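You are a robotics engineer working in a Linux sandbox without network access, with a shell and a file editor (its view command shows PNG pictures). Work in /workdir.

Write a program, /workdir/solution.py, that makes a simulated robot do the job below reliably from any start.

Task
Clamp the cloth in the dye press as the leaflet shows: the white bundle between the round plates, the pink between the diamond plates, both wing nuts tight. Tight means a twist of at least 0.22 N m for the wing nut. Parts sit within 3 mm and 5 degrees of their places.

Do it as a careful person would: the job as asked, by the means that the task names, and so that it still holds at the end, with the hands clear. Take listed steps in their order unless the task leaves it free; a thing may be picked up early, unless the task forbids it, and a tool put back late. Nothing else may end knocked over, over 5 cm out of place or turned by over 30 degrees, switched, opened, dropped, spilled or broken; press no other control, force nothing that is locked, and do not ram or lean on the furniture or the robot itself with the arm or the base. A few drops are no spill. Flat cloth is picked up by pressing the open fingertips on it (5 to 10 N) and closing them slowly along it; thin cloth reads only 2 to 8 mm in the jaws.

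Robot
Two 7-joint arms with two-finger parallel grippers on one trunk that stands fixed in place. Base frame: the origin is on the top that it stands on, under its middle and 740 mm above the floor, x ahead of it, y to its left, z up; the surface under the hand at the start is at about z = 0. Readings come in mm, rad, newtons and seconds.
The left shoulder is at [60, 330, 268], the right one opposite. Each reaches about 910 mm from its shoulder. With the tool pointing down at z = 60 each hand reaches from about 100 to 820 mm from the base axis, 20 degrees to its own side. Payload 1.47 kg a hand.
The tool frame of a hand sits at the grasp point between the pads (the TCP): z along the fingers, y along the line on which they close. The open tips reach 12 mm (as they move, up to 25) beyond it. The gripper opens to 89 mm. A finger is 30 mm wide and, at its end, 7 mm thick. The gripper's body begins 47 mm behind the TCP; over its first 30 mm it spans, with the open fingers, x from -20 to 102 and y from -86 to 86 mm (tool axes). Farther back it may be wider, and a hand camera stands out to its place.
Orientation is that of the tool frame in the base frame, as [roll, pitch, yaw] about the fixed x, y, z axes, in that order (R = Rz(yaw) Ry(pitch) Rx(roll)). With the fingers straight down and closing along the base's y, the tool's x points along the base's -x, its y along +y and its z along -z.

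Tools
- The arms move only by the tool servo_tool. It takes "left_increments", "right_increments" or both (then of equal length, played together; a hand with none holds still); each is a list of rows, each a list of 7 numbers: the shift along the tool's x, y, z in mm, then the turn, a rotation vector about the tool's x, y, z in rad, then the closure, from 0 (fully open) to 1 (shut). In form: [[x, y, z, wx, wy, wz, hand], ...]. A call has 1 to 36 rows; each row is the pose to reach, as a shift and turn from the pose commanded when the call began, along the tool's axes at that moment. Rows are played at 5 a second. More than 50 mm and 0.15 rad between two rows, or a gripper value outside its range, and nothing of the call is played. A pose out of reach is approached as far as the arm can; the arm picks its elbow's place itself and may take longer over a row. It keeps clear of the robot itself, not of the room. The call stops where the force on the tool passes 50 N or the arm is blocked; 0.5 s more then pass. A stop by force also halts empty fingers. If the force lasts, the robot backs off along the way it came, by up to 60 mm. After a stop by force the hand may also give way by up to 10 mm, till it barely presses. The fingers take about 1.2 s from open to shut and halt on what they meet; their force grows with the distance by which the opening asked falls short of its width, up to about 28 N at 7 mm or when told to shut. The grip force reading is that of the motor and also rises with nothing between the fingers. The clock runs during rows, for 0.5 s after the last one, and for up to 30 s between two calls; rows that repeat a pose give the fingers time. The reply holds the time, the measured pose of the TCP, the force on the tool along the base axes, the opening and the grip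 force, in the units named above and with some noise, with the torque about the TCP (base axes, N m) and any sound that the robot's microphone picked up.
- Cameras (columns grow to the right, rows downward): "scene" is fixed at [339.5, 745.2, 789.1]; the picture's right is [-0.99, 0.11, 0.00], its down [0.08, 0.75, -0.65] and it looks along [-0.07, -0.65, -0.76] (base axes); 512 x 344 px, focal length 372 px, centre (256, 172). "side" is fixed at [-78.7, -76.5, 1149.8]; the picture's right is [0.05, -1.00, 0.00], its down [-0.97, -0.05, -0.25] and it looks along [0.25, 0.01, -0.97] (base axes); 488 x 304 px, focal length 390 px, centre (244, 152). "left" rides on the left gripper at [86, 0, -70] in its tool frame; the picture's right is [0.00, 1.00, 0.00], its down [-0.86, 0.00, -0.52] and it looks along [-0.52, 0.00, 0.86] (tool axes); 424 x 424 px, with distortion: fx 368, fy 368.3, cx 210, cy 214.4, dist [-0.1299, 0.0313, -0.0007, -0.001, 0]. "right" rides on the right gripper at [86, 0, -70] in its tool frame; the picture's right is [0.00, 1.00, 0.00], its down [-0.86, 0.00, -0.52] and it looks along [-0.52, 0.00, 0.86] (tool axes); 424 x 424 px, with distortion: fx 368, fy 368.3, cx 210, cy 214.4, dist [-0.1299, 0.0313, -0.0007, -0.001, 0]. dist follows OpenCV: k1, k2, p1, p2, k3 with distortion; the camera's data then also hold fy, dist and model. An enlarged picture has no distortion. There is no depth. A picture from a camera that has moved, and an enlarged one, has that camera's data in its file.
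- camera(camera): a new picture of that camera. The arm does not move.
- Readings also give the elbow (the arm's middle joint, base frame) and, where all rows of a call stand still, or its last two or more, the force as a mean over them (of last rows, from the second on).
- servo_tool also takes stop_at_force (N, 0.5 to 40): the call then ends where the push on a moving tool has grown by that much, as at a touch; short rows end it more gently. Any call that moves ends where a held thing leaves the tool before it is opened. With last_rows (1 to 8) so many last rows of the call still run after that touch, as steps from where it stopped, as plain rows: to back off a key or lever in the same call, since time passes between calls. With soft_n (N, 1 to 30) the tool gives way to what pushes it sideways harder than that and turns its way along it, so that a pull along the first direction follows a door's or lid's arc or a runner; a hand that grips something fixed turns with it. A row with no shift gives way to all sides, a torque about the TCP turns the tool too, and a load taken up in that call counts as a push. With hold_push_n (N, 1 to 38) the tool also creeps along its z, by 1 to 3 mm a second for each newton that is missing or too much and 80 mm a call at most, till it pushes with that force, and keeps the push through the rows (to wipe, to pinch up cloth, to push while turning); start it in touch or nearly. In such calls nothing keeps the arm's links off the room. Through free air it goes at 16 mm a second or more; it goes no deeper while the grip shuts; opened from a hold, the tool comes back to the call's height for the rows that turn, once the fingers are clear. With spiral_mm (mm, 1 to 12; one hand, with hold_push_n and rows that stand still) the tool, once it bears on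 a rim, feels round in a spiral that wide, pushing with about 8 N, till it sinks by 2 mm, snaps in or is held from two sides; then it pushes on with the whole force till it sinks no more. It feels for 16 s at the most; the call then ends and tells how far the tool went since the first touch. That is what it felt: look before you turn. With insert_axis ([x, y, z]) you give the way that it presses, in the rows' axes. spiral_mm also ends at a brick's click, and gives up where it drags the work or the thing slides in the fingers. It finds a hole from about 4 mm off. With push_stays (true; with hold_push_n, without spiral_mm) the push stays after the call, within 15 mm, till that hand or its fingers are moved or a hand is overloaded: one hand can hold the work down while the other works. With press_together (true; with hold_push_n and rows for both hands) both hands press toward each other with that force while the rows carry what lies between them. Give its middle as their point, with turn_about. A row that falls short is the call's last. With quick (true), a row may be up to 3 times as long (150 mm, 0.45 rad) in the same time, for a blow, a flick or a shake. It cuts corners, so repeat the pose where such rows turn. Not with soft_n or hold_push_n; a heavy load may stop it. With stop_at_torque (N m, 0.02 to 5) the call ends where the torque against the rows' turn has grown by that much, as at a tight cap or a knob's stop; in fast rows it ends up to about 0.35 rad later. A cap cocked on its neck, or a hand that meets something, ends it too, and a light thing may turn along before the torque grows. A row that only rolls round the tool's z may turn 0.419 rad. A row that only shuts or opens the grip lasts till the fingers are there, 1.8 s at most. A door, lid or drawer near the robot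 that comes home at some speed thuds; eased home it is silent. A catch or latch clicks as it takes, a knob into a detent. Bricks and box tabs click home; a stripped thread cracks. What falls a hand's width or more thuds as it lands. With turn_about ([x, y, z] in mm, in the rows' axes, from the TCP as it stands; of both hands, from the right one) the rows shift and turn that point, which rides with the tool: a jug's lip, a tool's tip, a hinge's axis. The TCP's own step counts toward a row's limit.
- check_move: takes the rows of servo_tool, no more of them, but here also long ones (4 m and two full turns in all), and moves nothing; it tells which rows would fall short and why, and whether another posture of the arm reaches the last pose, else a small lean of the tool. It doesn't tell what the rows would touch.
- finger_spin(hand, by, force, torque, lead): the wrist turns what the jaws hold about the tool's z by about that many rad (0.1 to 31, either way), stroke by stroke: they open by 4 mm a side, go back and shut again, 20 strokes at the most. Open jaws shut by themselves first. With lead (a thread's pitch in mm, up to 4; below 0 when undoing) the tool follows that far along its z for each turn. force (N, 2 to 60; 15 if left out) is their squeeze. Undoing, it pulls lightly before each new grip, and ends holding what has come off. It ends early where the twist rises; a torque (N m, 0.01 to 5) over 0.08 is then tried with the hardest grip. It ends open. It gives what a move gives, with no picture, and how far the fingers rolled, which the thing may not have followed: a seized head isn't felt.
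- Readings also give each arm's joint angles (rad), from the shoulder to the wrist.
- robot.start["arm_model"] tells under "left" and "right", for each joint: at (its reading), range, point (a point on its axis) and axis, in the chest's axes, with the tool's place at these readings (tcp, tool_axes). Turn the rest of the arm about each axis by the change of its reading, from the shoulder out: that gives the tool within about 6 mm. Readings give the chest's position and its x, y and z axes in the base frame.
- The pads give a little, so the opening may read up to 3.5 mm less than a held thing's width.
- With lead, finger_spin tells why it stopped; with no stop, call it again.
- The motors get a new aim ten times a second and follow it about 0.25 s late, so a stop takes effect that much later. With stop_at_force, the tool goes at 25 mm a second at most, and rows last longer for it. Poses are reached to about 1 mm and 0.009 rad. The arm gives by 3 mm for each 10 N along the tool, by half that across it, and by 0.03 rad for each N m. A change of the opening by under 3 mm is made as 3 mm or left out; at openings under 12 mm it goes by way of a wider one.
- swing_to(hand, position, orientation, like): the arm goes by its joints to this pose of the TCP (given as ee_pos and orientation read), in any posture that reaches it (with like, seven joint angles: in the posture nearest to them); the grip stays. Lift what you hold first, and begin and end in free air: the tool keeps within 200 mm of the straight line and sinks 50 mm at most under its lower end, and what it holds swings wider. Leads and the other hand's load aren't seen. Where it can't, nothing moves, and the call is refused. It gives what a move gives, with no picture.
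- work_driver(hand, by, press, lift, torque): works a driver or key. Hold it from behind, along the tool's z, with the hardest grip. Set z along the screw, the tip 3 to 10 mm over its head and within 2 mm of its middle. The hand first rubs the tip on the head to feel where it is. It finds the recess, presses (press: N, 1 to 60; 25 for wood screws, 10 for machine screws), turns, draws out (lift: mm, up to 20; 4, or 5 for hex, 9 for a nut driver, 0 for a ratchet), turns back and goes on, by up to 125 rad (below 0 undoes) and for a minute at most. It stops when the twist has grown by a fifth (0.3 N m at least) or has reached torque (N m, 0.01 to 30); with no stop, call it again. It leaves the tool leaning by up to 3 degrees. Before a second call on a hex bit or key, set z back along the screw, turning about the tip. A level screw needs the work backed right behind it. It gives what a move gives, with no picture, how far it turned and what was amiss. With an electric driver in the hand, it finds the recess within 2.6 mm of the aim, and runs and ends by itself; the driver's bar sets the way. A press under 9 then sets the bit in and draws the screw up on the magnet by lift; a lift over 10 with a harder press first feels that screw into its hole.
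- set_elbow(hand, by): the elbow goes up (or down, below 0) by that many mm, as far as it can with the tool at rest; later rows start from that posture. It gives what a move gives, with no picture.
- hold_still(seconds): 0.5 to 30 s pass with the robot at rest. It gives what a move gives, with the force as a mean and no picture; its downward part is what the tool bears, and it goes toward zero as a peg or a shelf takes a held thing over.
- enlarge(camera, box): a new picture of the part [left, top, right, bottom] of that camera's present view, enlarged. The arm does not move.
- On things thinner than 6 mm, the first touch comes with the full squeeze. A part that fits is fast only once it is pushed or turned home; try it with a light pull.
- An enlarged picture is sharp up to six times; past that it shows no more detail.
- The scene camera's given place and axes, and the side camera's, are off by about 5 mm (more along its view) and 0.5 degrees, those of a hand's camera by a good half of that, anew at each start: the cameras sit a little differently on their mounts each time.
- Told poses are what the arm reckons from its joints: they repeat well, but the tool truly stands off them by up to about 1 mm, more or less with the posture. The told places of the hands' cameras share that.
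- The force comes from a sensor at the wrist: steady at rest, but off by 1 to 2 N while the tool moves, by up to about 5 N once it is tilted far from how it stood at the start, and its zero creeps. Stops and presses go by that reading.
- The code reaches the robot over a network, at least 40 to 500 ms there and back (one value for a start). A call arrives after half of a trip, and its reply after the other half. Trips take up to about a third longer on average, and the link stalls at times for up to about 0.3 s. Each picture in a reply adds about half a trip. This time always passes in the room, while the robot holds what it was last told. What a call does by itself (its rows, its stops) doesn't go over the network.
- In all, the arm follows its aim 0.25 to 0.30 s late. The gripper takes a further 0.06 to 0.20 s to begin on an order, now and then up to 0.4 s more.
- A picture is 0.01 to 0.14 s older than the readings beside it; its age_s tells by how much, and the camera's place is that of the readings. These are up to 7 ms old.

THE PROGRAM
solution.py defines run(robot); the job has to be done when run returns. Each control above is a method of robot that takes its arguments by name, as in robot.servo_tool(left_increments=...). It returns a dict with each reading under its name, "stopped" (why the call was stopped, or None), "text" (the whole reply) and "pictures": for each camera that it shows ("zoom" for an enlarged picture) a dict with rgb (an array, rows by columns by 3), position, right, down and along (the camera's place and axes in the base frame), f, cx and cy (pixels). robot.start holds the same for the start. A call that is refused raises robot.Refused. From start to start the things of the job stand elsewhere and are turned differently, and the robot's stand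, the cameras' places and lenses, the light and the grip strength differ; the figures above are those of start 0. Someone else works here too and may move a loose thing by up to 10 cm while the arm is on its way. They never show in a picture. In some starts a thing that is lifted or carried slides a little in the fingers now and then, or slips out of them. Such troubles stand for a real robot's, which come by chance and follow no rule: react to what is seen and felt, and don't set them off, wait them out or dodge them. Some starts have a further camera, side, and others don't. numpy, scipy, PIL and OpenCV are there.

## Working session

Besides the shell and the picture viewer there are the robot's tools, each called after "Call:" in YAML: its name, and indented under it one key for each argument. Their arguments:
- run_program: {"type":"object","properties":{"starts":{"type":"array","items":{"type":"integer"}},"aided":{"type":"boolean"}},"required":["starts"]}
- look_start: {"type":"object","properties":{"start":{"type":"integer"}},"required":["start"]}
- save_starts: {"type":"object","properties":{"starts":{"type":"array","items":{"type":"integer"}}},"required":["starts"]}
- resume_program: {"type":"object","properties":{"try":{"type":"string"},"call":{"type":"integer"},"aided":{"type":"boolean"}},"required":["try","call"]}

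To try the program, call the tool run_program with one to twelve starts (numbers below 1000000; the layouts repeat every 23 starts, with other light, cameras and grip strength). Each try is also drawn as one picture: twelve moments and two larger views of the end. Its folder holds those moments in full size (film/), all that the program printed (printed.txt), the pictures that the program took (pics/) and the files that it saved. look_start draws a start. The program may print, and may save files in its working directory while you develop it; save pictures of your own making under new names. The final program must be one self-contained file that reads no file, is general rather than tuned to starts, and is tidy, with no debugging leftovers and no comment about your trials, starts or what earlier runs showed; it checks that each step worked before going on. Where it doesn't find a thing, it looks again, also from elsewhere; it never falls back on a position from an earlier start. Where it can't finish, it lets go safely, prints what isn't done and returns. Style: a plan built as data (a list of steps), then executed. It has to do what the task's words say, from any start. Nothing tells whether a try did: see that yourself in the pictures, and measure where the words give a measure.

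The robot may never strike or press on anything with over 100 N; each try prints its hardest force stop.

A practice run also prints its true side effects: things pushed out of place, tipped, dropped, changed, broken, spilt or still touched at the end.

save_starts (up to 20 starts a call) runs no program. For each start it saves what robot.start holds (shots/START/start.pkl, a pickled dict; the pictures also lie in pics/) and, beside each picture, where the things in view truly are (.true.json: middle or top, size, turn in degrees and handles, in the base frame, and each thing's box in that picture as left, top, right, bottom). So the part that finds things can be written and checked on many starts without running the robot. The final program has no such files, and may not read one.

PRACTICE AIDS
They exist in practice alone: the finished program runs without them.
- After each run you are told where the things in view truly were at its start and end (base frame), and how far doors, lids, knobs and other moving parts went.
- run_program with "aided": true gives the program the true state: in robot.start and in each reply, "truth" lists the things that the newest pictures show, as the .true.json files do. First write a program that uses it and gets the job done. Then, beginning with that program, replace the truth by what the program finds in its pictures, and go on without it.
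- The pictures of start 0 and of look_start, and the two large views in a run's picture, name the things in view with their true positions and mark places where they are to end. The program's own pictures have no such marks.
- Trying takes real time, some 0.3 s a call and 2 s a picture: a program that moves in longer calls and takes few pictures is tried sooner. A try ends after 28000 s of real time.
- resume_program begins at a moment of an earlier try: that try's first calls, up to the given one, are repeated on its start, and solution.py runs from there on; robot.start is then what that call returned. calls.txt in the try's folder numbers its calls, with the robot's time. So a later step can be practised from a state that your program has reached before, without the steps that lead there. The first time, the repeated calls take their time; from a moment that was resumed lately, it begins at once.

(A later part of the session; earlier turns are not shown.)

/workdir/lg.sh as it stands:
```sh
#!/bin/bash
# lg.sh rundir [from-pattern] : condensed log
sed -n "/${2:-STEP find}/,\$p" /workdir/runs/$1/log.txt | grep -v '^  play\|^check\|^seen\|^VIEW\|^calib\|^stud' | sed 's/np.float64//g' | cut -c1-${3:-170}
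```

```bash
cd /workdir && sed -n 451,895p src/e_job.py
```

```text
                continue
            held = Thing(thing.kind, np.linalg.inv(hand_frame(pose)) @ thing.pose)
            places = self.handy_places(arm, held, grip.tilt - grip.tip_back, self.table.relief(without=[thing]), fitters)
            for place in islice(places, 0, 9, 3):
                if self.can_visit(arm, approach_to(pose), approach_to(place)):
                    if self.pick(arm, thing, grip):
                        self.set_down(arm, place)
                    return arm.untwist()
        if not any(map(self.drag, things)):
            for thing in things:
                self.table.forget(thing)
            raise Trouble(f"the {things[0].kind.name} is out of reach")

    def pulls(self, thing, relief):
        """Shifts that would bring a part to where it can be gripped, best first."""
        options = []
        for angle, length in product(np.arange(0, 2 * PI, PI / 6), (40, 85)):
            pull = length * turn("z", angle)[:3, 0]
            rooms = [relief.room_at(thing.points + share * pull).min() for share in (0.3, 0.5, 0.75, 1.0)]
            after = Thing(thing.kind, shift(*pull) @ thing.pose)
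            cost = min((self.grip_cost(arm, after, grip, relief, 8.0)
                        for arm, grip in product(self.arms, shifting_grips(after)[::3])), default=0.0)
            options.append((min(cost, 4) + 2 * rooms.count(0) - min(rooms[-1], 60) / 60, np.r_[pull, 0, 0]))
        return [pull for pull, in cheapest(options)]

    def touches(self, thing, pull, relief):
        """Arms and poses with the shut fingertips just above a part, from which it can be pulled; best first."""
        kind, options = thing.kind, []
        for along in (0.0,) if kind.pivot else (-0.3, 0.0, 0.3):
            spot = apply(thing.pose, [along * kind.length, 0, kind.height / 2])
            top = thing.points[np.linalg.norm(thing.points[:, :2] - spot[:2], axis=1) < kind.width * 0.6, 2].max()
            for arm, yaw, tilt in product(self.arms, np.arange(0, 2 * PI, PI / 6), (0, 0.45, 0.8)):
                start = with_tips_at(np.array([*spot[:2], top + 4, yaw, tilt]), 0.0)
                cost = self.cost(arm, approach_to(start) + [start + pull / 2] + approach_to(start + pull), 0.0, relief)
                options.append((cost + abs(along) + tilt + max(170 - distance(start, arm.shoulder), 0) / 30, arm, start))
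        return cheapest(options)

    def drag(self, thing):
        """Press the fingertips on a part that no grip gets at, and draw it out. False if no hand can."""
        relief = self.table.relief(without=[thing])
        ways = ((pull, *touch) for pull in self.pulls(thing, relief) for touch in self.touches(thing, pull, relief)[:4])
        for pull, arm, start in islice(ways, 24):
            self.use(arm)
            if self.can_visit(arm, approach_to(start) + approach_to(start + pull)[::-1]):
                log('DRAG', arm.side, thing.kind.name, np.round(start, 2), np.round(pull))  #D
                far, near, _ = approach_to(start)
                arm.opening = 0.0
                self.travel(arm, far)
                self.table.forget(thing)
                if not (arm.feel(near, 4.0, 5.0) or arm.feel(start, 4.0, 5.0)) and arm.feel(moved(start, up=-9), 3.0, 1.2):
                    arm.feel(moved(arm.pose, up=-1.2) + pull, 20.0, 4.0)
                self.withdraw(arm)
                arm.untwist()
                arm.opening = SPIN_OPENING
                self.look_round(thing.middle + pull[:3])
                return True
        return False

    def recognise(self, view, thing):
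        """Bring a part's pose up to date from a view; False if it is no longer there."""
        pose, support = fit([view], thing.kind, thing.pose, search=4.0)
        filled, _ = likeness(view, thing.kind, pose)
        log('recognise', thing.kind.name, np.round(pose[:3, 3], 2), np.round(pose[:3, 3] - thing.pose[:3, 3], 2), round(np.degrees(heading(pose)), 1), round(support, 2), round(filled, 2)); draw(view, thing.kind.name, apply(pose, thing.kind.shape.points))  #D
        if support + filled < 1.25:
            return False
        thing.pose = pose
        return True

    def close_in(self, arm, thing, grip):
        """Look at a part from afar and from near. Gives it as it is seen, or None if a new choice is needed."""
        table, kind = self.table, thing.kind

        def unchanged(other):
            return (other.kind is kind and distance(other.middle, thing.middle) < 12 and other.on_mat
                    and other.pose[:3, 2] @ thing.pose[:3, 2] > 0.95
                    and abs(wrap(grip.pose(other)[3] - grip.pose(thing)[3])) < 0.3)

        view = arm.look()
        seen = [other for other in table.note_parts(view, self.wanted())
                if other.kind is kind and distance(other.middle, thing.middle) < 12]
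        if seen and not unchanged(seen[0]):
            return None
        if seen or self.recognise(view, thing):
            thing = (seen or [thing])[0]
            table.forget(thing)
            arm.move(approach_to(grip.pose(thing))[1], 35.0)
            if self.recognise(arm.look(around(thing.middle, 22) if kind.pivot else None), thing):
                return thing
        if kind in self.missing():
            self.look_round(thing.middle)
        for found in filter(unchanged, table.loose):
            self.travel(arm, approach_to(grip.pose(found))[0])
            table.forget(found)
            return found
        return None

    def pick(self, arm, thing, grip):
        """Take a part. False if it turns out to lie elsewhere or otherwise."""
        kind = thing.kind
        log('PICK', arm.side, kind.name, np.round(thing.middle), grip)  #D
        arm.opening = grip.opening(thing)
        self.travel(arm, approach_to(grip.pose(thing))[0])
        self.table.forget(thing)
        if thing.on_mat:
            thing = self.close_in(arm, thing, grip)
            if thing is None:
                return False
            arm.move(backed_off(grip.pose(thing), 26))
        far, near, pose = approach_to(grip.pose(thing))
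        if arm.feel(pose, 5.0, 5.0) and arm.frame[2, 3] > pose[2] + 3:
            raise Trouble(f"the fingers met something above the {kind.name}")
        if kind is NUT and grip.tip_back:
            arm.feel(moved(arm.pose, up=-4), 1.5, 0.5)      # a wing tip may lie right on the mat
        arm.set_jaws(0.0 if kind.holes or not thing.upright else kind.width - 9)
        arm.rest()
        log('gripped', arm.gap, round(grip.width(thing), 1), arm.reading('finger_force'), arm.reading('ft_force'))  #D
        if not max(arm.opening + 2, (grip.width(thing) - 6) * thing.on_mat) < arm.gap < grip.width(thing) + 8:
            raise Trouble(f"the fingers missed the {kind.name}")
        arm.held = Thing(kind, np.linalg.inv(arm.frame) @ thing.pose)
        arm.held.pose[1, 3] -= arm.held.middle[1]
        if thing.on_mat:
            arm.move(near, 13.0)
            arm.move(far, 30.0)
        elif arm.feel(moved(far, up=max(pose[2] - 90, 0) + 20), 8.0, 5.0):
            arm.held = None
            raise Trouble(f"the {kind.name} is caught")
        return True

    def withdraw(self, arm):
        """Draw the hand straight back to where it can travel, or failing that, to where it came down from."""
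        far, near, here = approach_to(arm.pose)
        if here[2] < TRAVEL_HEIGHT - 1 and arm.play(between(here, near, 13.0) + between(near, far, 35.0)):
            if arm.feel(arm.aloft, 8.0, 5.0):
                raise Trouble(f"the {arm.side} hand is caught")

    def let_go(self, arm):
        arm.held = None
        arm.set_jaws(max(arm.gap + 12, arm.opening) if arm.gap > arm.opening + 2 else arm.opening)

    def set_down(self, arm, place):
        log('SETDOWN', np.round(place, 2))  #D
        far, near, _ = approach_to(place)
        self.travel(arm, far)
        arm.move(moved(place, up=near[2] - place[2]), 30.0)
        if not (arm.feel(moved(place, up=4), 3.0, 5.0) or arm.feel(moved(place, up=-6), 2.5, 1.2)):
            arm.feel(moved(place, up=-60), 2.5, 2.0)
        thing = Thing(arm.held.kind, arm.frame @ arm.held.pose)
        self.table.loose.append(thing.settled())
        self.spots_tried.append(thing.middle)
        self.let_go(arm)
        if not thing.kind.pivot and abs(thing.pose[2, 1]) > 0.8:
            self.tip_over(arm, thing)
        self.withdraw(arm)

    def tip_over(self, arm, thing):
        """Nudge a part that stands on its edge between the open fingers, so that it lies down."""
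        arm.move(at_height(arm.pose, max(arm.pose[2], 0.75 * thing.kind.width + tip_reach(arm.gap))))
        arm.feel(moved(arm.pose, left=arm.gap / 2 + thing.kind.height + 4), 6.0)

    def fetch(self, step):
        """Get this step's part into a hand that can put it in its place. Gives the arm."""
        self.spots_tried = []
        for _ in range(12):
            self.keep_likeliest()
            if not self.table.of_kind(step.kind):
                self.search(step.kind)
            things, fitters = self.table.of_kind(step.kind), self.seats_by_arm(step)
            if not things:
                raise Trouble(f"no {step.kind.name} is to be seen")
            choice = self.direct_grip(things, fitters)
            if not fitters:
                raise Trouble("neither arm gets to the press")
            if choice is None:
                self.relay(things, fitters)
            elif self.pick(*choice):
                return choice[0]
        raise Trouble(f"the {step.kind.name} could not be taken")

    # Putting a part on the press

    def sight(self, arm, step):
        """From just beside the part's place, see how it sits in the fingers and where the nearest stud is."""
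        table, kind = self.table, step.kind
        relief = table.relief(press=False)
        seatings = self.seatings(arm, step, arm.held.pose, relief)
        asides = [(36, 0), (30, -25), (30, 25)] if kind.pivot else [(0, -36), (0, 36)]
        options = [(3 * cost + self.cost(arm, [pose], arm.gap, relief) + distance(pose, arm.pose) / 500, pose, seat)
                   for cost, seat in seatings
                   for pose in (moved(at_height(seat, TRAVEL_HEIGHT), *aside) for aside in asides)]
        for pose, seat in cheapest(options):
            if self.can_visit(arm, [pose, at_height(seat, TRAVEL_HEIGHT), seat]):
                break
        else:
            raise Trouble(f"the {kind.name} can't be brought to the press like this")
        self.travel(arm, pose)
        camera = apply(arm.frame, CAMERA_PLACE)
        stud = table.studs()[(step.stud + 1) // 2] if step.stud else min(table.studs(), key=lambda s: distance(s, camera))
        close_up = np.vstack([around(stud, 14), around(apply(arm.frame, arm.held.middle), 20)])
        view = arm.look(close_up if kind.pivot else None)
        frame = view.carrier
        along = 0.01 if kind.pivot else 5.0
        pose, _ = fit([view], kind, frame @ arm.held.pose, (along, 2, 5, 0, 0, 0.1), 8.0, frame[:3, :3])
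        pose, support = fit([view], kind, pose, (along, 2, 5, 0, 0.01 * along, 0.1), 3.0, frame[:3, :3])
        _h = np.linalg.inv(frame) @ pose; log('INHAND', kind.name, np.round(_h[:3, 3], 2), 'change', np.round(_h[:3, 3] - arm.held.pose[:3, 3], 2), np.round(Rotation.from_matrix(_h[:3, :3] @ arm.held.pose[:3, :3].T).as_rotvec(), 3), round(support, 2), np.round(likeness(view, kind, pose), 2)); draw(view, 'held', apply(pose, kind.shape.points))  #D
        if support < 0.4:
            raise Trouble(f"the {kind.name} does not sit in the fingers as it should")
        arm.held.pose = np.linalg.inv(frame) @ pose
        tip = find_stud(view, stud, 4.0)
        if tip is None or distance(tip, stud) > 2.5:
            return None
        table.press = shift(*(tip - stud)) @ table.press
        yaws = np.arange(0, 2 * PI, PI / 8 if kind.pivot else PI)
        poses = [hand_pose(table.press @ step.seat @ turn("z", yaw) @ np.linalg.inv(arm.held.pose)) for yaw in yaws]
        return min(poses, key=lambda pose: abs(wrap(pose[3] - arm.pose[3])))

    def lower(self, arm, step, seat):
        """Lower the held part to its place; False if it doesn't get there."""
        kind = step.kind
        entry = seat[2] + (STUD_TOP - step.level if kind.holes else 8)
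        arm.move(at_height(seat, arm.pose[2]), 15.0)
        arm.move(at_height(seat, entry + 4), 10.0 if kind.holes else 25.0)
        arm.trim(at_height(seat, entry + 4))
        seat = at_height(arm.pose, seat[2])
        if kind.holes and arm.feel(at_height(seat, entry - 6), 4.0, 1.2) and kind.pivot and arm.frame[2, 3] > entry - 3:
            log('BLOCKED', round(arm.frame[2, 3] - entry, 2))  #D
            arm.feel_round()
            seat = at_height(arm.pose, seat[2])
        for _ in range(2):
            if kind.holes and arm.frame[2, 3] > entry - 3:
                break
            any(arm.feel(moved(seat, up=z), 4.0, pace) for z, pace in ((4, 5.0), (-5, 1.2)) if seat[2] + z < arm.pose[2] - 1)
            log('LOWER', step.title, 'left', round(arm.frame[2, 3] - seat[2], 2), 'entry', round(arm.frame[2, 3] - entry, 2))  #D
            if kind.pivot or arm.frame[2, 3] < seat[2] + 3:
                return True
        log('NOT IN', round(arm.frame[2, 3] - entry, 2))  #D
        arm.move(at_height(arm.pose, TRAVEL_HEIGHT), 8.0)
        return False

    def place(self, arm, step):
        for ahead, yaw in SEATING_TRIES:
            seat = self.sight(arm, step)
            if seat is not None and self.lower(arm, step, moved(seat, ahead=ahead, yaw=yaw)):
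                self.let_go(arm)
                return self.withdraw(arm)
            self.measure_press(arm)
        raise Trouble(f"the {step.kind.name} does not go onto the press")

    def seen_on_press(self, view, step):
        """The step's part as it is seen at its level on the press, with a pose relative to the press, or None."""
        kind, press, best = step.kind, self.table.press, None
        if kind is WASHER:
            return Thing(kind, step.seat) if washer_shows(view, press @ step.seat) else None
        seat = self.table.stacked[step].pose if step in self.table.stacked else step.seat
        for yaw in np.arange(0, PI, PI / 12 if kind is NUT else PI):
            pose, support = fit([view], kind, press @ seat @ turn("z", yaw), search=3 if kind.holes else 6)
            if kind is WHITE:
                pose = centred_on_edges(view, kind, pose, 5.0)
            core = (view.silhouette(kind.shape, pose) > 0) & (view.hidden == 0)
            score = support + view.colours[kind.colour][core].sum() / max(core.sum(), 1)
            if best is None or score > best.score:
                best = Thing(kind, np.linalg.inv(press) @ pose, score)
        _o = np.linalg.inv(step.seat) @ best.pose; log('INPLACE', step.title, np.round(_o[:3, 3], 2), round(np.degrees(wrap(heading(_o), PI)), 1), round(best.score, 2)); draw(view, 'placed', apply(press, best.points))  #D
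        return best if best.score > (0.7 if kind is NUT else 1.2) else None

    def sits_well(self, part, step):
        """Whether a part is in its place; a bundle only has to be near enough to be straightened there."""
        near = distance(part.middle, step.seat[:3, 3]) < (3.0 if step.kind.holes else 6.0)
        return near and (step.kind.holes == 1 or abs(wrap(heading(part.pose), PI)) < (0.045 if step.kind.holes else 0.15))

    def inspect(self, step):
        """Look whether the step's part sits in its place, and bring the stack up to date."""
        table = self.table
        table.stacked.pop(step, None)
        self.done -= set(PLAN[PLAN.index(step):]) - set(table.stacked)
        part = self.seen_on_press(self.measure_press(self.working), step)
        if part and self.sits_well(part, step):
            table.stacked[step] = part
            self.done.add(step)
        elif part and not step.kind.holes:
            table.loose.append(Thing(step.kind, table.press @ part.pose))
        return step in self.done

    def fit_part(self, step):
        for thing in [thing for thing in self.table.loose if not thing.on_mat and not fitting_grips(thing)]:
            self.relay([thing])
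        if step in self.table.stacked and self.inspect(step):
            return
        self.place(self.fetch(step), step)
        if not self.inspect(step):
            raise Trouble(f"the {step.kind.name} does not sit in its place")

    def straighten(self, step):
        """Look whether a bundle lies squarely in its place, and set it right between the fingers if it doesn't."""
        table, fitted = self.table, FITTING[step.kind, 0]
        cover = [part for other, part in table.stacked.items() if other.level > step.level]
        for allowed in (1.4, 1.6, 1.9, 2.4):
            if cover:
                view = self.measure_press(self.working)
                margin = disc(2 * view.pixels_per_mm(table.press[:3, 3]))
                for part in cover:
                    view.hide(cv2.dilate(view.silhouette(part.kind.shape, table.press @ part.pose), margin))
                table.stacked[fitted] = self.seen_on_press(view, fitted) or table.stacked[fitted]
            elif not self.inspect(fitted):
                raise Trouble(f"the {step.kind.name} does not sit in its place")
            pose = table.stacked[fitted].pose
            lengthwise = 0.0 if cover else pose[0, 3]
            if max(np.hypot(lengthwise, pose[1, 3]), 40 * abs(wrap(heading(pose), PI))) < allowed + 0.3 * bool(cover):
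                return
            bundle = Thing(step.kind, table.press @ fitted.seat)
            error = np.r_[lengthwise * table.press[:3, 0], 0, 0]
            ends = [Grip(yaw, ahead=BETWEEN_STUDS).pose(bundle) - error / 2 for yaw in grip_yaws(bundle)]
            log('STRAIGHTEN', np.round(pose[:2, 3], 2))  #D
            self.slide(self.sliding_hold([(end + error, end) for end in ends], step.kind), step.kind)
            table.stacked[fitted].pose = shift(pose[0, 3] - lengthwise) @ fitted.seat
        raise Trouble(f"the {step.kind.name} does not lie squarely")

    # Tightening

    def reach_nut(self, side):
        """Bring the open fingers round a wing nut. Gives the nut, the pose where strokes begin, and their length."""
        table, fitted = self.table, FITTING[NUT, side]
        stud = apply(table.press, fitted.seat[:3, 3])
        for arm, yaw, stroke in cheapest(self.sweeps(stud, table.relief(press=False))):
            self.use(arm)
            high = np.array([*stud[:2], TRAVEL_HEIGHT, yaw, 0.0])
            low = at_height(high, NUT_SEAT + NUT_GRIP)
            if self.can_visit(arm, [high, low, moved(low, yaw=-stroke / 2), moved(low, yaw=-stroke)]):
                break
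        else:
            raise Trouble("neither hand can turn the wing nut")
        arm.opening = SPIN_OPENING
        nut = self.seen_on_press(self.measure_press(arm), fitted)
        if nut is None:
            del table.stacked[fitted]
            self.done -= {step for step in PLAN if step.kind is NUT and step.stud == side}
            raise Trouble("the wing nut is not on its stud")
        table.stacked[fitted] = nut
        start = arm.unwound(np.array([*apply(table.press @ nut.pose, [0, 0, NUT_GRIP]), yaw, 0.0]))
        first = moved(start, yaw=-((start[3] - heading(table.press @ nut.pose)) % stroke))
        self.travel(arm, at_height(first, TRAVEL_HEIGHT))
        if arm.feel(first, 4.0, 5.0):
            raise Trouble("the fingers met something above the wing nut")
        arm.trim(first)
        start[:2] = arm.pose[:2]
        return nut, start, stroke

    def turn_nut(self, arm, nut, last_yaw, torque):
        """Turn the nut until the hand has this yaw, gently once it bears. True if it takes the torque before that."""
        idle = arm.reading("moment")[2]
        arm.set_jaws(0.0)
        if not NUT.width - 4 < arm.gap < NUT.length + 3:
            raise Trouble("the fingers missed the wing nut")
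        pose, shares, reached = moved(arm.pose, up=-0.9), [0.0], False
        free = nut.pose[2, 3] - THREAD_PITCH * (pose[3] - last_yaw) / (2 * PI) > NUT_SEAT
        angle = PI if free else 0.025
        while not reached and pose[3] > last_yaw + 0.01 and len(shares) < 60:
            goal = moved(pose, yaw=-min(angle, pose[3] - last_yaw))
            stop = arm.play([pose] + between(pose, goal, 1.0, max(angle / 11, 0.03)), stop_at_torque=TIGHT_TORQUE)
            turned, pose = arm.pose[3] - pose[3], arm.pose
            nut.pose = nut.pose @ flat_pose(0, 0, turned, THREAD_PITCH * turned / (2 * PI))
            nut.pose[2, 3] = max(nut.pose[2, 3], NUT_SEAT - 0.5)
            twist = 0.85 * TIGHT_TORQUE if stop else arm.reading("moment")[2] - idle
            shares.append(twist / torque)
            reached = not stop and any(min(shares[-count:]) > share for count, share in ((1, 1.5), (2, 1.2), (7, 0.84)))
            angle = min(3 * angle, np.interp(twist, (0.08, 0.15, 0.25, 0.4), (0.7, 0.2, 0.05, 0.012)))
            angle = 0.025 if stop else angle
            log('TORQUE', round(nut.pose[2, 3], 2), round(pose[3], 2), round(twist, 2), arm.reading('ft_force'), arm.gap, bool(stop), extra(arm.reply))  #D
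        arm.set_jaws(SPIN_OPENING)
        return reached

    def screw(self, step):
        """Turn a wing nut stroke by stroke: down to its washer, or until it takes the torque if the step names one."""
        nut, start, stroke = self.reach_nut(step.stud)
        arm = self.working
        for _ in range(round(MOST_TURNS * 2 * PI / stroke)):
            reached = self.turn_nut(arm, nut, start[3] - stroke, step.torque or SNUG_TORQUE)
            if reached and nut.pose[2, 3] > step.level + 2.5:
                raise Trouble("the wing nut binds before it is down")
            if reached or not step.torque and nut.pose[2, 3] < step.level + 0.5:
                return self.withdraw(arm)
            arm.follow(between(arm.pose, at_height(start, arm.pose[2]), 1.0, 0.4)
                       + [at_height(start, nut.pose[2, 3] + NUT_GRIP)])
        raise Trouble("the wing nut does not get tight")

    # Running the plan

    def free_the_hand(self):
        """Put down what the working hand holds, and draw it back."""
        arm = self.working
        if not arm.held:
            self.let_go(arm)
        self.withdraw(arm)
        arm.untwist(in_any_case=len(self.mishaps) > 1)
        if arm.held:
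            for place in islice(self.handy_places(arm, arm.held, arm.pose[4], self.table.relief()), 0, 30, 3):
                if self.can_visit(arm, approach_to(place)):
                    return self.set_down(arm, place)
            raise Trouble(f"there is no place to put the {arm.held.kind.name} down")

    def take_stock(self, step):
        """After a mishap, find what is missing. A bundle on top of the stack has to be checked again."""
        self.free_the_hand()
        if step.action == "fit_part" and (step in self.table.stacked or not self.inspect(step)):
            self.done -= {PLAN[PLAN.index(top) + 1] for top in list(self.table.stacked)[-1:] if not top.kind.holes}
            visited = []
            for place in self.mishaps[::-1] + [self.table.press[:3, 3]]:
                if self.missing() and all(distance(place, other) > 90 for other in visited):
                    self.look_round(place)
                    visited.append(place)
        self.mishaps = []

    def carry_out(self, plan):
        """Do the steps in their order, trying each several times. Gives the steps that are left undone."""
        failures = dict.fromkeys(plan, 0)
        while (left := [step for step in plan if step not in self.done]) and failures[left[0]] < ATTEMPTS:
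            step = left[0]
            try:
                log('STEP', step.title, len(self.mishaps), max(a.reply['clock'] for a in self.arms), round(time.process_time()), time.strftime('%X')); checkpoint(self)  #D
                if self.mishaps:
                    self.take_stock(step)
                else:
                    getattr(self, step.action)(step)
                    self.done.add(step)
            except (Trouble, self.robot.Refused) as trouble:
                log('TROUBLE', trouble)  #D
                print(f"{step.title}: {trouble}")
                failures[step] += 1
                if self.working:
                    self.mishaps.append(self.working.frame[:3, 3])
        return left

    def give_up(self):
        for action in (self.free_the_hand, self.park) if self.working else ():
            try:
                action()
            except (Trouble, self.robot.Refused) as trouble:
                print(f"giving up: {trouble}")


def run(robot):
    job = Job(robot)
    left = job.carry_out(PLAN)
    if left:
        job.give_up()
        print("Not done: " + "; ".join(step.title for step in left))
```

```bash
cd /workdir && sed -n 115,165p src/c_arm.py; ./lg.sh 026_start46 "STEP put on the first wing" | tail -90
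```

```text
        """Follow the poses, one a row. Gives the reason if the robot stopped on the way."""
        while poses:
            rows = np.array(self.rows(poses[:36]))
            turns = np.linalg.norm(np.diff(rows[:, 3:6], axis=0), axis=1)
            tilted = np.linalg.norm(rows[1:, 3:5], axis=1) > 0.1
            count = 1 + int(np.argmax(np.r_[tilted & (turns > 0.148), True]))
            self.reply = self.robot.servo_tool(**{f"{self.side}_increments": rows[:count].tolist()}, **options)
            self.aim = hand_frame(poses[count - 1])
            log('  play', self.side[0], self.reply['clock'], count, np.round(poses[count - 1], 2), 'err', np.round(self.frame[:3, 3] - self.aim[:3, 3], 1), 'F', self.reading('ft_force'), 'M', self.reading('moment'), 'gap', self.gap, 'q', np.round(self.reading('joint angles')[[2, 4, 5, 6]], 1), options or '', (self.reply['stopped'] or '')[:90], extra(self.reply))  #D
            stop = self.reply["stopped"]
            slack = 4 + 0.015 * np.linalg.norm(rows[count - 1, :3]) + 0.4 * np.linalg.norm(self.reading("ft_force"))
            if not stop and not self.within(slack):
                self.reply = self.robot.hold_still(seconds=1.0)
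                stop = None if self.within(slack) else "it fell short"
            if stop or "hold_push_n" in options:
                self.other.reply = self.reply
                self.aim, self.other.aim = self.frame, self.other.frame
            self.check_hold()
            if stop:
                return stop
            if self.aim[2, 3] > TRAVEL_HEIGHT - 1:
                self.aloft = self.pose
            poses = poses[count:]
        return None

    def within(self, slack):
        """Whether the hand is this near its aim; a turn counts as it would 100 mm from the TCP."""
        miss = np.linalg.inv(self.aim) @ self.frame
        return max(np.linalg.norm(miss[:3, 3]), 100 * Rotation.from_matrix(miss[:3, :3]).magnitude()) < slack

    def check_hold(self):
        if self.held and (self.gap < min(self.opening + 1.5, 60) or "left the tool" in (self.reply["stopped"] or "")):
            kind, self.held = self.held.kind, None
            raise Trouble(f"the {kind.name} slipped out of the fingers")

    def follow(self, poses):
        stop = self.play(poses)
        if stop:
            raise Trouble(f"the {self.side} arm was stopped: {stop}")

    def line_to(self, goal, step):
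        start = self.pose
        return between(start, moved(goal, yaw=start[3] + wrap(goal[3] - start[3]) - goal[3]), step)

    def move(self, goal, step=25.0):
        self.follow(self.line_to(goal, step))

    def feel(self, goal, force, step=2.0):
        """Go straight toward the goal; True if something was touched on the way."""
        return self.play(self.line_to(goal, step), stop_at_force=force) is not None

PRESS right 179.97 -35.39 -3.02 135.19
INPLACE put on the second wing nut [-0.41  0.01  0.  ] 69.4 1.56
TORQUE 109.67 2.62 0.04 [-0.3 -3.   2.8] 15.9 False 
TORQUE 109.04 2.62 0.03 [ 0.1 -0.1 -0.4] 15.9 False 
TORQUE 108.42 2.62 -0.01 [ 0.4  0.3 -0.4] 15.9 False 
TORQUE 107.79 2.62 0.0 [ 0.4 -0.3 -0.6] 15.9 False 
TORQUE 107.17 2.62 0.0 [ 0.6  0.1 -0.4] 15.9 False 
TORQUE 106.54 2.62 0.02 [-3.6 -1.4  0.3] 15.9 False 
TORQUE 105.92 2.62 0.04 [-0.9 -1.2  1.9] 15.9 False 
TORQUE 105.29 2.62 0.0 [-0.1  0.6 -0.7] 15.9 False 
TORQUE 104.67 2.62 0.0 [-0.4  0.6 -0.6] 15.9 False 
TORQUE 104.04 2.62 0.01 [-0.7  0.3 -0.4] 15.9 False 
TORQUE 103.42 2.62 0.05 [-0.2 -0.1 -0.6] 15.9 False 
TORQUE 103.41 5.73 0.04 [-0.5 -0.2 -0.9] 15.9 False 
TORQUE 103.4 5.66 0.04 [ 0.3 -0.3 -0.8] 15.9 False 
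TORQUE 103.35 5.43 0.03 [ 0.2  0.1 -0.4] 15.9 False 
TORQUE 103.22 4.76 0.04 [ 0.2  0.1 -0.8] 15.9 False 
TORQUE 103.08 4.06 0.0 [-0.4  0.5 -0.8] 15.9 False 
TORQUE 102.94 3.36 0.03 [ 0.2  0.5 -0.5] 15.9 False 
TORQUE 102.8 2.66 0.02 [ 0.1 -0.2 -0.4] 15.9 False 
TORQUE 102.79 2.62 0.02 [ 0.1  0.7 -0.7] 15.9 False 
TORQUE 102.79 5.73 0.04 [-0.9 -0.8  1.7] 15.9 False 
TORQUE 102.77 5.66 0.04 [-1.  -0.9  2.1] 15.9 False 
TORQUE 102.73 5.43 0.04 [-0.9 -1.   2.1] 15.9 False 
TORQUE 102.59 4.76 0.0 [ 0.1  0.4 -0.9] 15.9 False 
TORQUE 102.5 4.06 0.03 [ 0.2  0.2 -0.8] 15.9 False 
TORQUE 102.5 3.36 0.02 [ 0.   0.8 -0.7] 15.9 False 
TORQUE 102.5 2.66 0.04 [ 0.1 -0.2 -0.4] 15.1 False 
TORQUE 102.5 2.62 0.04 [ 0.5  0.6 -0.9] 15.1 False 
TORQUE 102.5 5.73 0.03 [-0.4 -1.   1.5] 15.1 False 
TORQUE 102.5 5.66 0.03 [-0.5 -1.2  1.9] 15.1 False 
TORQUE 102.5 5.43 0.04 [-0.1 -0.9  1.9] 15.1 False 
TORQUE 102.5 5.02 0.28 [0. 0. 0.] 15.1 True 
TORQUE 102.5 5.01 0.28 [-0.3  0.2 -0.5] 15.1 True 
TORQUE 102.5 5.01 0.28 [ 0.   0.5 -0.7] 15.1 True 
TORQUE 102.5 4.98 0.59 [ 0.6  0.  -0.4] 15.7 False 
STEP tighten the first wing nut 0 1097.6 51 21:31:56
INPLACE put on the first wing nut [ 0.87 -1.78 -6.71] -23.4 1.66
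INPLACE put on the second wing nut [-1.49 -0.41 -7.5 ] -49.5 1.45
PRESS right 178.83 -34.65 -3.94 135.4
INPLACE put on the first wing nut [-0.21  0.01 -6.71] -22.9 1.69
TORQUE 103.23 2.36 0.04 [ 1.1 -0.4  2.3] 15.9 False 
TORQUE 103.23 5.47 0.04 [ 0.5 -0.2  2.5] 15.9 False 
TORQUE 103.21 5.4 0.04 [ 0.7 -0.1  2.1] 15.9 False 
TORQUE 103.17 5.17 0.03 [1.  0.5 2.2] 15.9 False 
TORQUE 103.03 4.5 0.04 [ 1.  -0.7  2.5] 15.9 False 
TORQUE 102.89 3.8 0.04 [ 3.4  1.8 -0.8] 15.9 False 
TORQUE 102.75 3.1 0.01 [ 0.1  0.2 -1. ] 15.9 False 
TORQUE 102.61 2.4 0.01 [ 0.5  0.6 -0.7] 15.9 False 
TORQUE 102.61 2.36 0.01 [ 0.6  0.5 -0.6] 15.9 False 
TORQUE 102.6 5.47 0.04 [ 0.5 -0.7  2.2] 15.9 False 
TORQUE 102.59 5.4 0.04 [ 1.1 -0.8  2.1] 15.9 False 
TORQUE 102.54 5.17 0.04 [-0.2 -0.6  1.8] 15.9 False 
TORQUE 102.5 4.5 0.02 [ 2.4  2.3 -0.7] 15.7 False 
TORQUE 102.5 4.29 0.28 [-1.2  3.7 -0.7] 15.1 True 
TORQUE 102.5 4.26 0.04 [-0.9  3.5 -0.7] 15.1 False 
TORQUE 102.5 4.23 0.28 [ 0.1  1.  -0.3] 15.1 True 
TORQUE 102.5 4.21 0.57 [ 0.8  0.4 -0.3] 15.7 False 
STEP tighten the second wing nut 0 1165.4 52 21:34:59
INPLACE put on the first wing nut [-0.33 -0.36 -7.5 ] 87.0 1.46
INPLACE put on the second wing nut [-1.96  3.62 -7.5 ] -69.1 0.78
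INPLACE put on the first wing nut [-0.04 -0.45 -7.5 ] 86.6 1.42
INPLACE put on the second wing nut [ 4.46 -4.11 -7.5 ] -34.1 0.77
INPLACE put on the first wing nut [-0.41 -0.38 -7.5 ] 86.6 1.46
INPLACE put on the second wing nut [-2.09  2.44 -7.5 ] -65.7 0.8
TROUBLE the studs of the press are not to be seen
STEP tighten the second wing nut 1 1185.2 55 21:35:19
STEP tighten the second wing nut 0 1186.7 55 21:35:20
INPLACE put on the first wing nut [-0.4  -0.39 -7.5 ] 86.7 1.47
INPLACE put on the second wing nut [-2.29  2.57 -7.5 ] -65.4 0.8
INPLACE put on the first wing nut [-0.11 -0.39 -7.5 ] 86.9 1.47
INPLACE put on the second wing nut [-2.61  4.18 -7.5 ] -68.5 0.8
INPLACE put on the first wing nut [-0.56  0.01 -7.5 ] 87.8 1.66
INPLACE put on the second wing nut [-1.17  0.28 -7.5 ] -49.2 0.64
TROUBLE the studs of the press are not to be seen
STEP tighten the second wing nut 1 1206.0 58 21:35:39
STEP tighten the second wing nut 0 1207.6 58 21:35:40
INPLACE put on the first wing nut [-0.58 -0.03 -7.5 ] 87.8 1.65
INPLACE put on the second wing nut [-1.24  0.43 -7.5 ] -48.7 0.64
INPLACE put on the first wing nut [ 0.62 -0.5  -7.5 ] 89.9 1.48
INPLACE put on the second wing nut [-0.95  0.15 -7.5 ] -50.3 1.49
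PRESS right 178.79 -38.24 -7.25 135.66
INPLACE put on the second wing nut [-0.17  0.03 -7.5 ] -50.1 1.47
TORQUE 102.5 5.26 0.06 [-1.   3.1  1.6] 15.9 False 
TORQUE 102.5 5.18 0.05 [-0.3  0.7  2.3] 15.9 False 
TORQUE 102.5 4.96 0.2 [ 0.4 -1.4  3.7] 15.1 False 
TORQUE 102.5 4.95 0.28 [ 0.5  1.8 -0.2] 15.1 True 
TORQUE 102.5 4.93 0.61 [ 0.8  0.6 -0.6] 15.7 False 
STEP leave the press where it stood 0 1243.3 60 21:36:38
STEP move the hands clear 0 1243.3 60 21:36:38
```

```bash
cd /workdir && grep -n "^stud\|^VIEW\|^PRESS" runs/026_start45/log.txt | sed -n 20,60p | cut -c1-200; ls runs/026_start45 | head -30; cat src/dev.py; cat tmp/m2.py
```

```text
134:stud [-0.05 -0.15  0.  ] 0.79
135:stud [-0.05 -0.05  0.  ] 0.8
136:PRESS left 403.32 179.57 97.2 136.1
147:VIEW 16 right 144.8
151:VIEW 17 right 147.7
163:VIEW 18 right 157.8
165:stud [0.54 0.99 0.  ] 0.51
178:VIEW 19 right 174.9
179:stud [ 0.1  -0.05  0.  ] 0.7
180:stud [-6.15 -0.95  0.  ] 0.46
181:PRESS right 400.84 180.05 99.86 136.04
182:stud [-0.1  -0.34  0.  ] 0.84
187:VIEW 20 right 177.3
188:stud [-0.3  0.6  0. ] 0.68
189:stud [5.   1.05 0.  ] 0.49
190:PRESS right 403.19 180.88 97.62 135.64
191:stud [-0.39 -0.29  0.  ] 0.84
207:VIEW 21 right 198.1
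208:stud [ 0.25 -0.95  0.  ] 0.7
209:stud [-5.1 -1.5  0. ] 0.46
210:PRESS right 400.76 179.65 99.88 136.27
211:stud [-0.1  -0.34  0.  ] 0.82
224:VIEW 22 right 214.2
225:stud [0.15 0.2  0.  ] 0.73
226:stud [6.05 1.5  0.  ] 0.79
227:PRESS right 403.86 180.5 97.34 136.4
228:stud [-0.05 -0.29  0.  ] 0.79
244:VIEW 23 right 235.1
245:stud [-0.25  0.55  0.  ] 0.69
246:stud [-6.2  -0.15  0.  ] 0.5
247:PRESS right 400.64 180.7 99.87 136.2
248:stud [-0.05 -0.34  0.  ] 0.83
265:VIEW 24 right 251.7
266:stud [-0.5  -0.15  0.  ] 0.68
267:stud [-6.05  4.5   0.  ] 0.46
271:VIEW 25 right 254.7
274:VIEW 26 right 258.0
275:stud [ 0.45 -0.8   0.  ] 0.65
276:stud [-0.05 -0.95  0.  ] 0.55
277:PRESS right 403.34 179.91 97.56 135.92
278:stud [-5.5  -1.13  0.  ] 0.55
calls.txt
d011_001_stud.jpg
d011_002_stud.jpg
d013_003_round_plate.jpg
d014_004_held.jpg
d014_005_stud.jpg
d015_006_stud.jpg
d015_007_stud.jpg
d015_008_placed.jpg
d017_009_white_bundle.jpg
d018_010_held.jpg
d018_011_stud.jpg
d019_012_stud.jpg
d019_013_stud.jpg
d019_014_stud.jpg
d019_015_placed.jpg
d020_016_stud.jpg
d020_017_stud.jpg
d020_018_stud.jpg
d020_019_placed.jpg
d021_020_stud.jpg
d021_021_stud.jpg
d021_022_stud.jpg
d021_023_placed.jpg
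d022_024_stud.jpg
d022_025_stud.jpg
d022_026_stud.jpg
d022_027_placed.jpg
d023_028_stud.jpg
d023_029_stud.jpg
import pickle, time
np.set_printoptions(suppress=True, linewidth=250)
_n=[0,0]
def log(*a):
    with open('log.txt','a') as f: print(*a,file=f)
def keep(arm,picture,view):
    _n[0]+=1; view.n=_n[0]
    pic=dict(picture); pic['rgb']=cv2.imencode('.png',np.asarray(pic['rgb']))[1].tobytes()
    pickle.dump(dict(side=arm.side,pic=pic,frame=arm.frame,gap=arm.gap,mount=arm.camera.mount,told=arm.camera.told_mount,mat=list(arm.camera.mat_colours),truth=arm.reply.get('truth')),open('v%03d.pkl'%_n[0],'wb'))
    log('VIEW',_n[0],arm.side,arm.reply['clock'])
def draw(view,name,points):
    im=cv2.resize(np.clip(view.rgb,0,255).astype(np.uint8)[...,::-1],None,fx=2,fy=2,interpolation=cv2.INTER_CUBIC)
    for u,v in view.project(points):
        if abs(u)<3000 and abs(v)<3000: cv2.circle(im,(int(round(2*u+.5)),int(round(2*v+.5))),1,(0,0,255) if name=='stud' else (255,255,0),-1)
    _n[1]+=1
    cv2.imwrite('d%03d_%03d_%s.jpg'%(getattr(view,'n',0),_n[1],name.replace(' ','_')),im)


import io, zlib, base64
_KINDS=[BASE,ROUND,DIAMOND,WHITE,PINK,BAR,WASHER,NUT]
def checkpoint(job):
    class P(pickle.Pickler):
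        def persistent_id(s,o):
            if isinstance(o,Kind): return ('kind',o.name)
            if isinstance(o,Step): return ('step',o.title)
            if o is job.robot: return ('robot',0)
            if isinstance(o,type) and o.__name__ in globals() and globals()[o.__name__] is o and o.__module__==Job.__module__: return ('class',o.__name__)
            if isinstance(o,np.ndarray) and o.dtype==np.float32 and o.shape[:2]==(424,424): return ('reply',0)
            if isinstance(o,dict) and 'clock' in o: return ('reply',0)
    b=io.BytesIO(); P(b,2).dump(job)
    open('state_%.1f.z'%max(a.reply['clock'] for a in job.arms),'wb').write(zlib.compress(b.getvalue(),1))
def restore(robot,blob):
    class U(pickle.Unpickler):
        def persistent_load(s,p):
            t,n=p
            if t=='kind': return next(k for k in _KINDS if k.name==n)
            if t=='step': return next((k for k in PLAN if k.title==n),None)
            return robot if t=='robot' else globals()[n] if t=='class' else robot.start
    return U(io.BytesIO(zlib.decompress(blob))).load()
def extra(reply):
    return ' | '.join(l for l in reply['text'].splitlines() if not l.startswith(('clock','left_','right_','chest','stopped in row','left joints','right joints')))[:200]
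from off import *
import sys
ims=[]
for a in sys.argv[3:]:
    r,s,n=map(int,a.split(','))
    im=cv2.resize(raw((r,s),n)['pic']['rgb'][...,::-1],(424,424)); cv2.putText(im,a,(5,15),0,0.5,(0,255,255)); ims.append(im)
c=int(sys.argv[2])
while len(ims)%c: ims.append(0*ims[0])
cv2.imwrite('/workdir/my/'+sys.argv[1],np.vstack([np.hstack(ims[i:i+c]) for i in range(0,len(ims),c)]))
```

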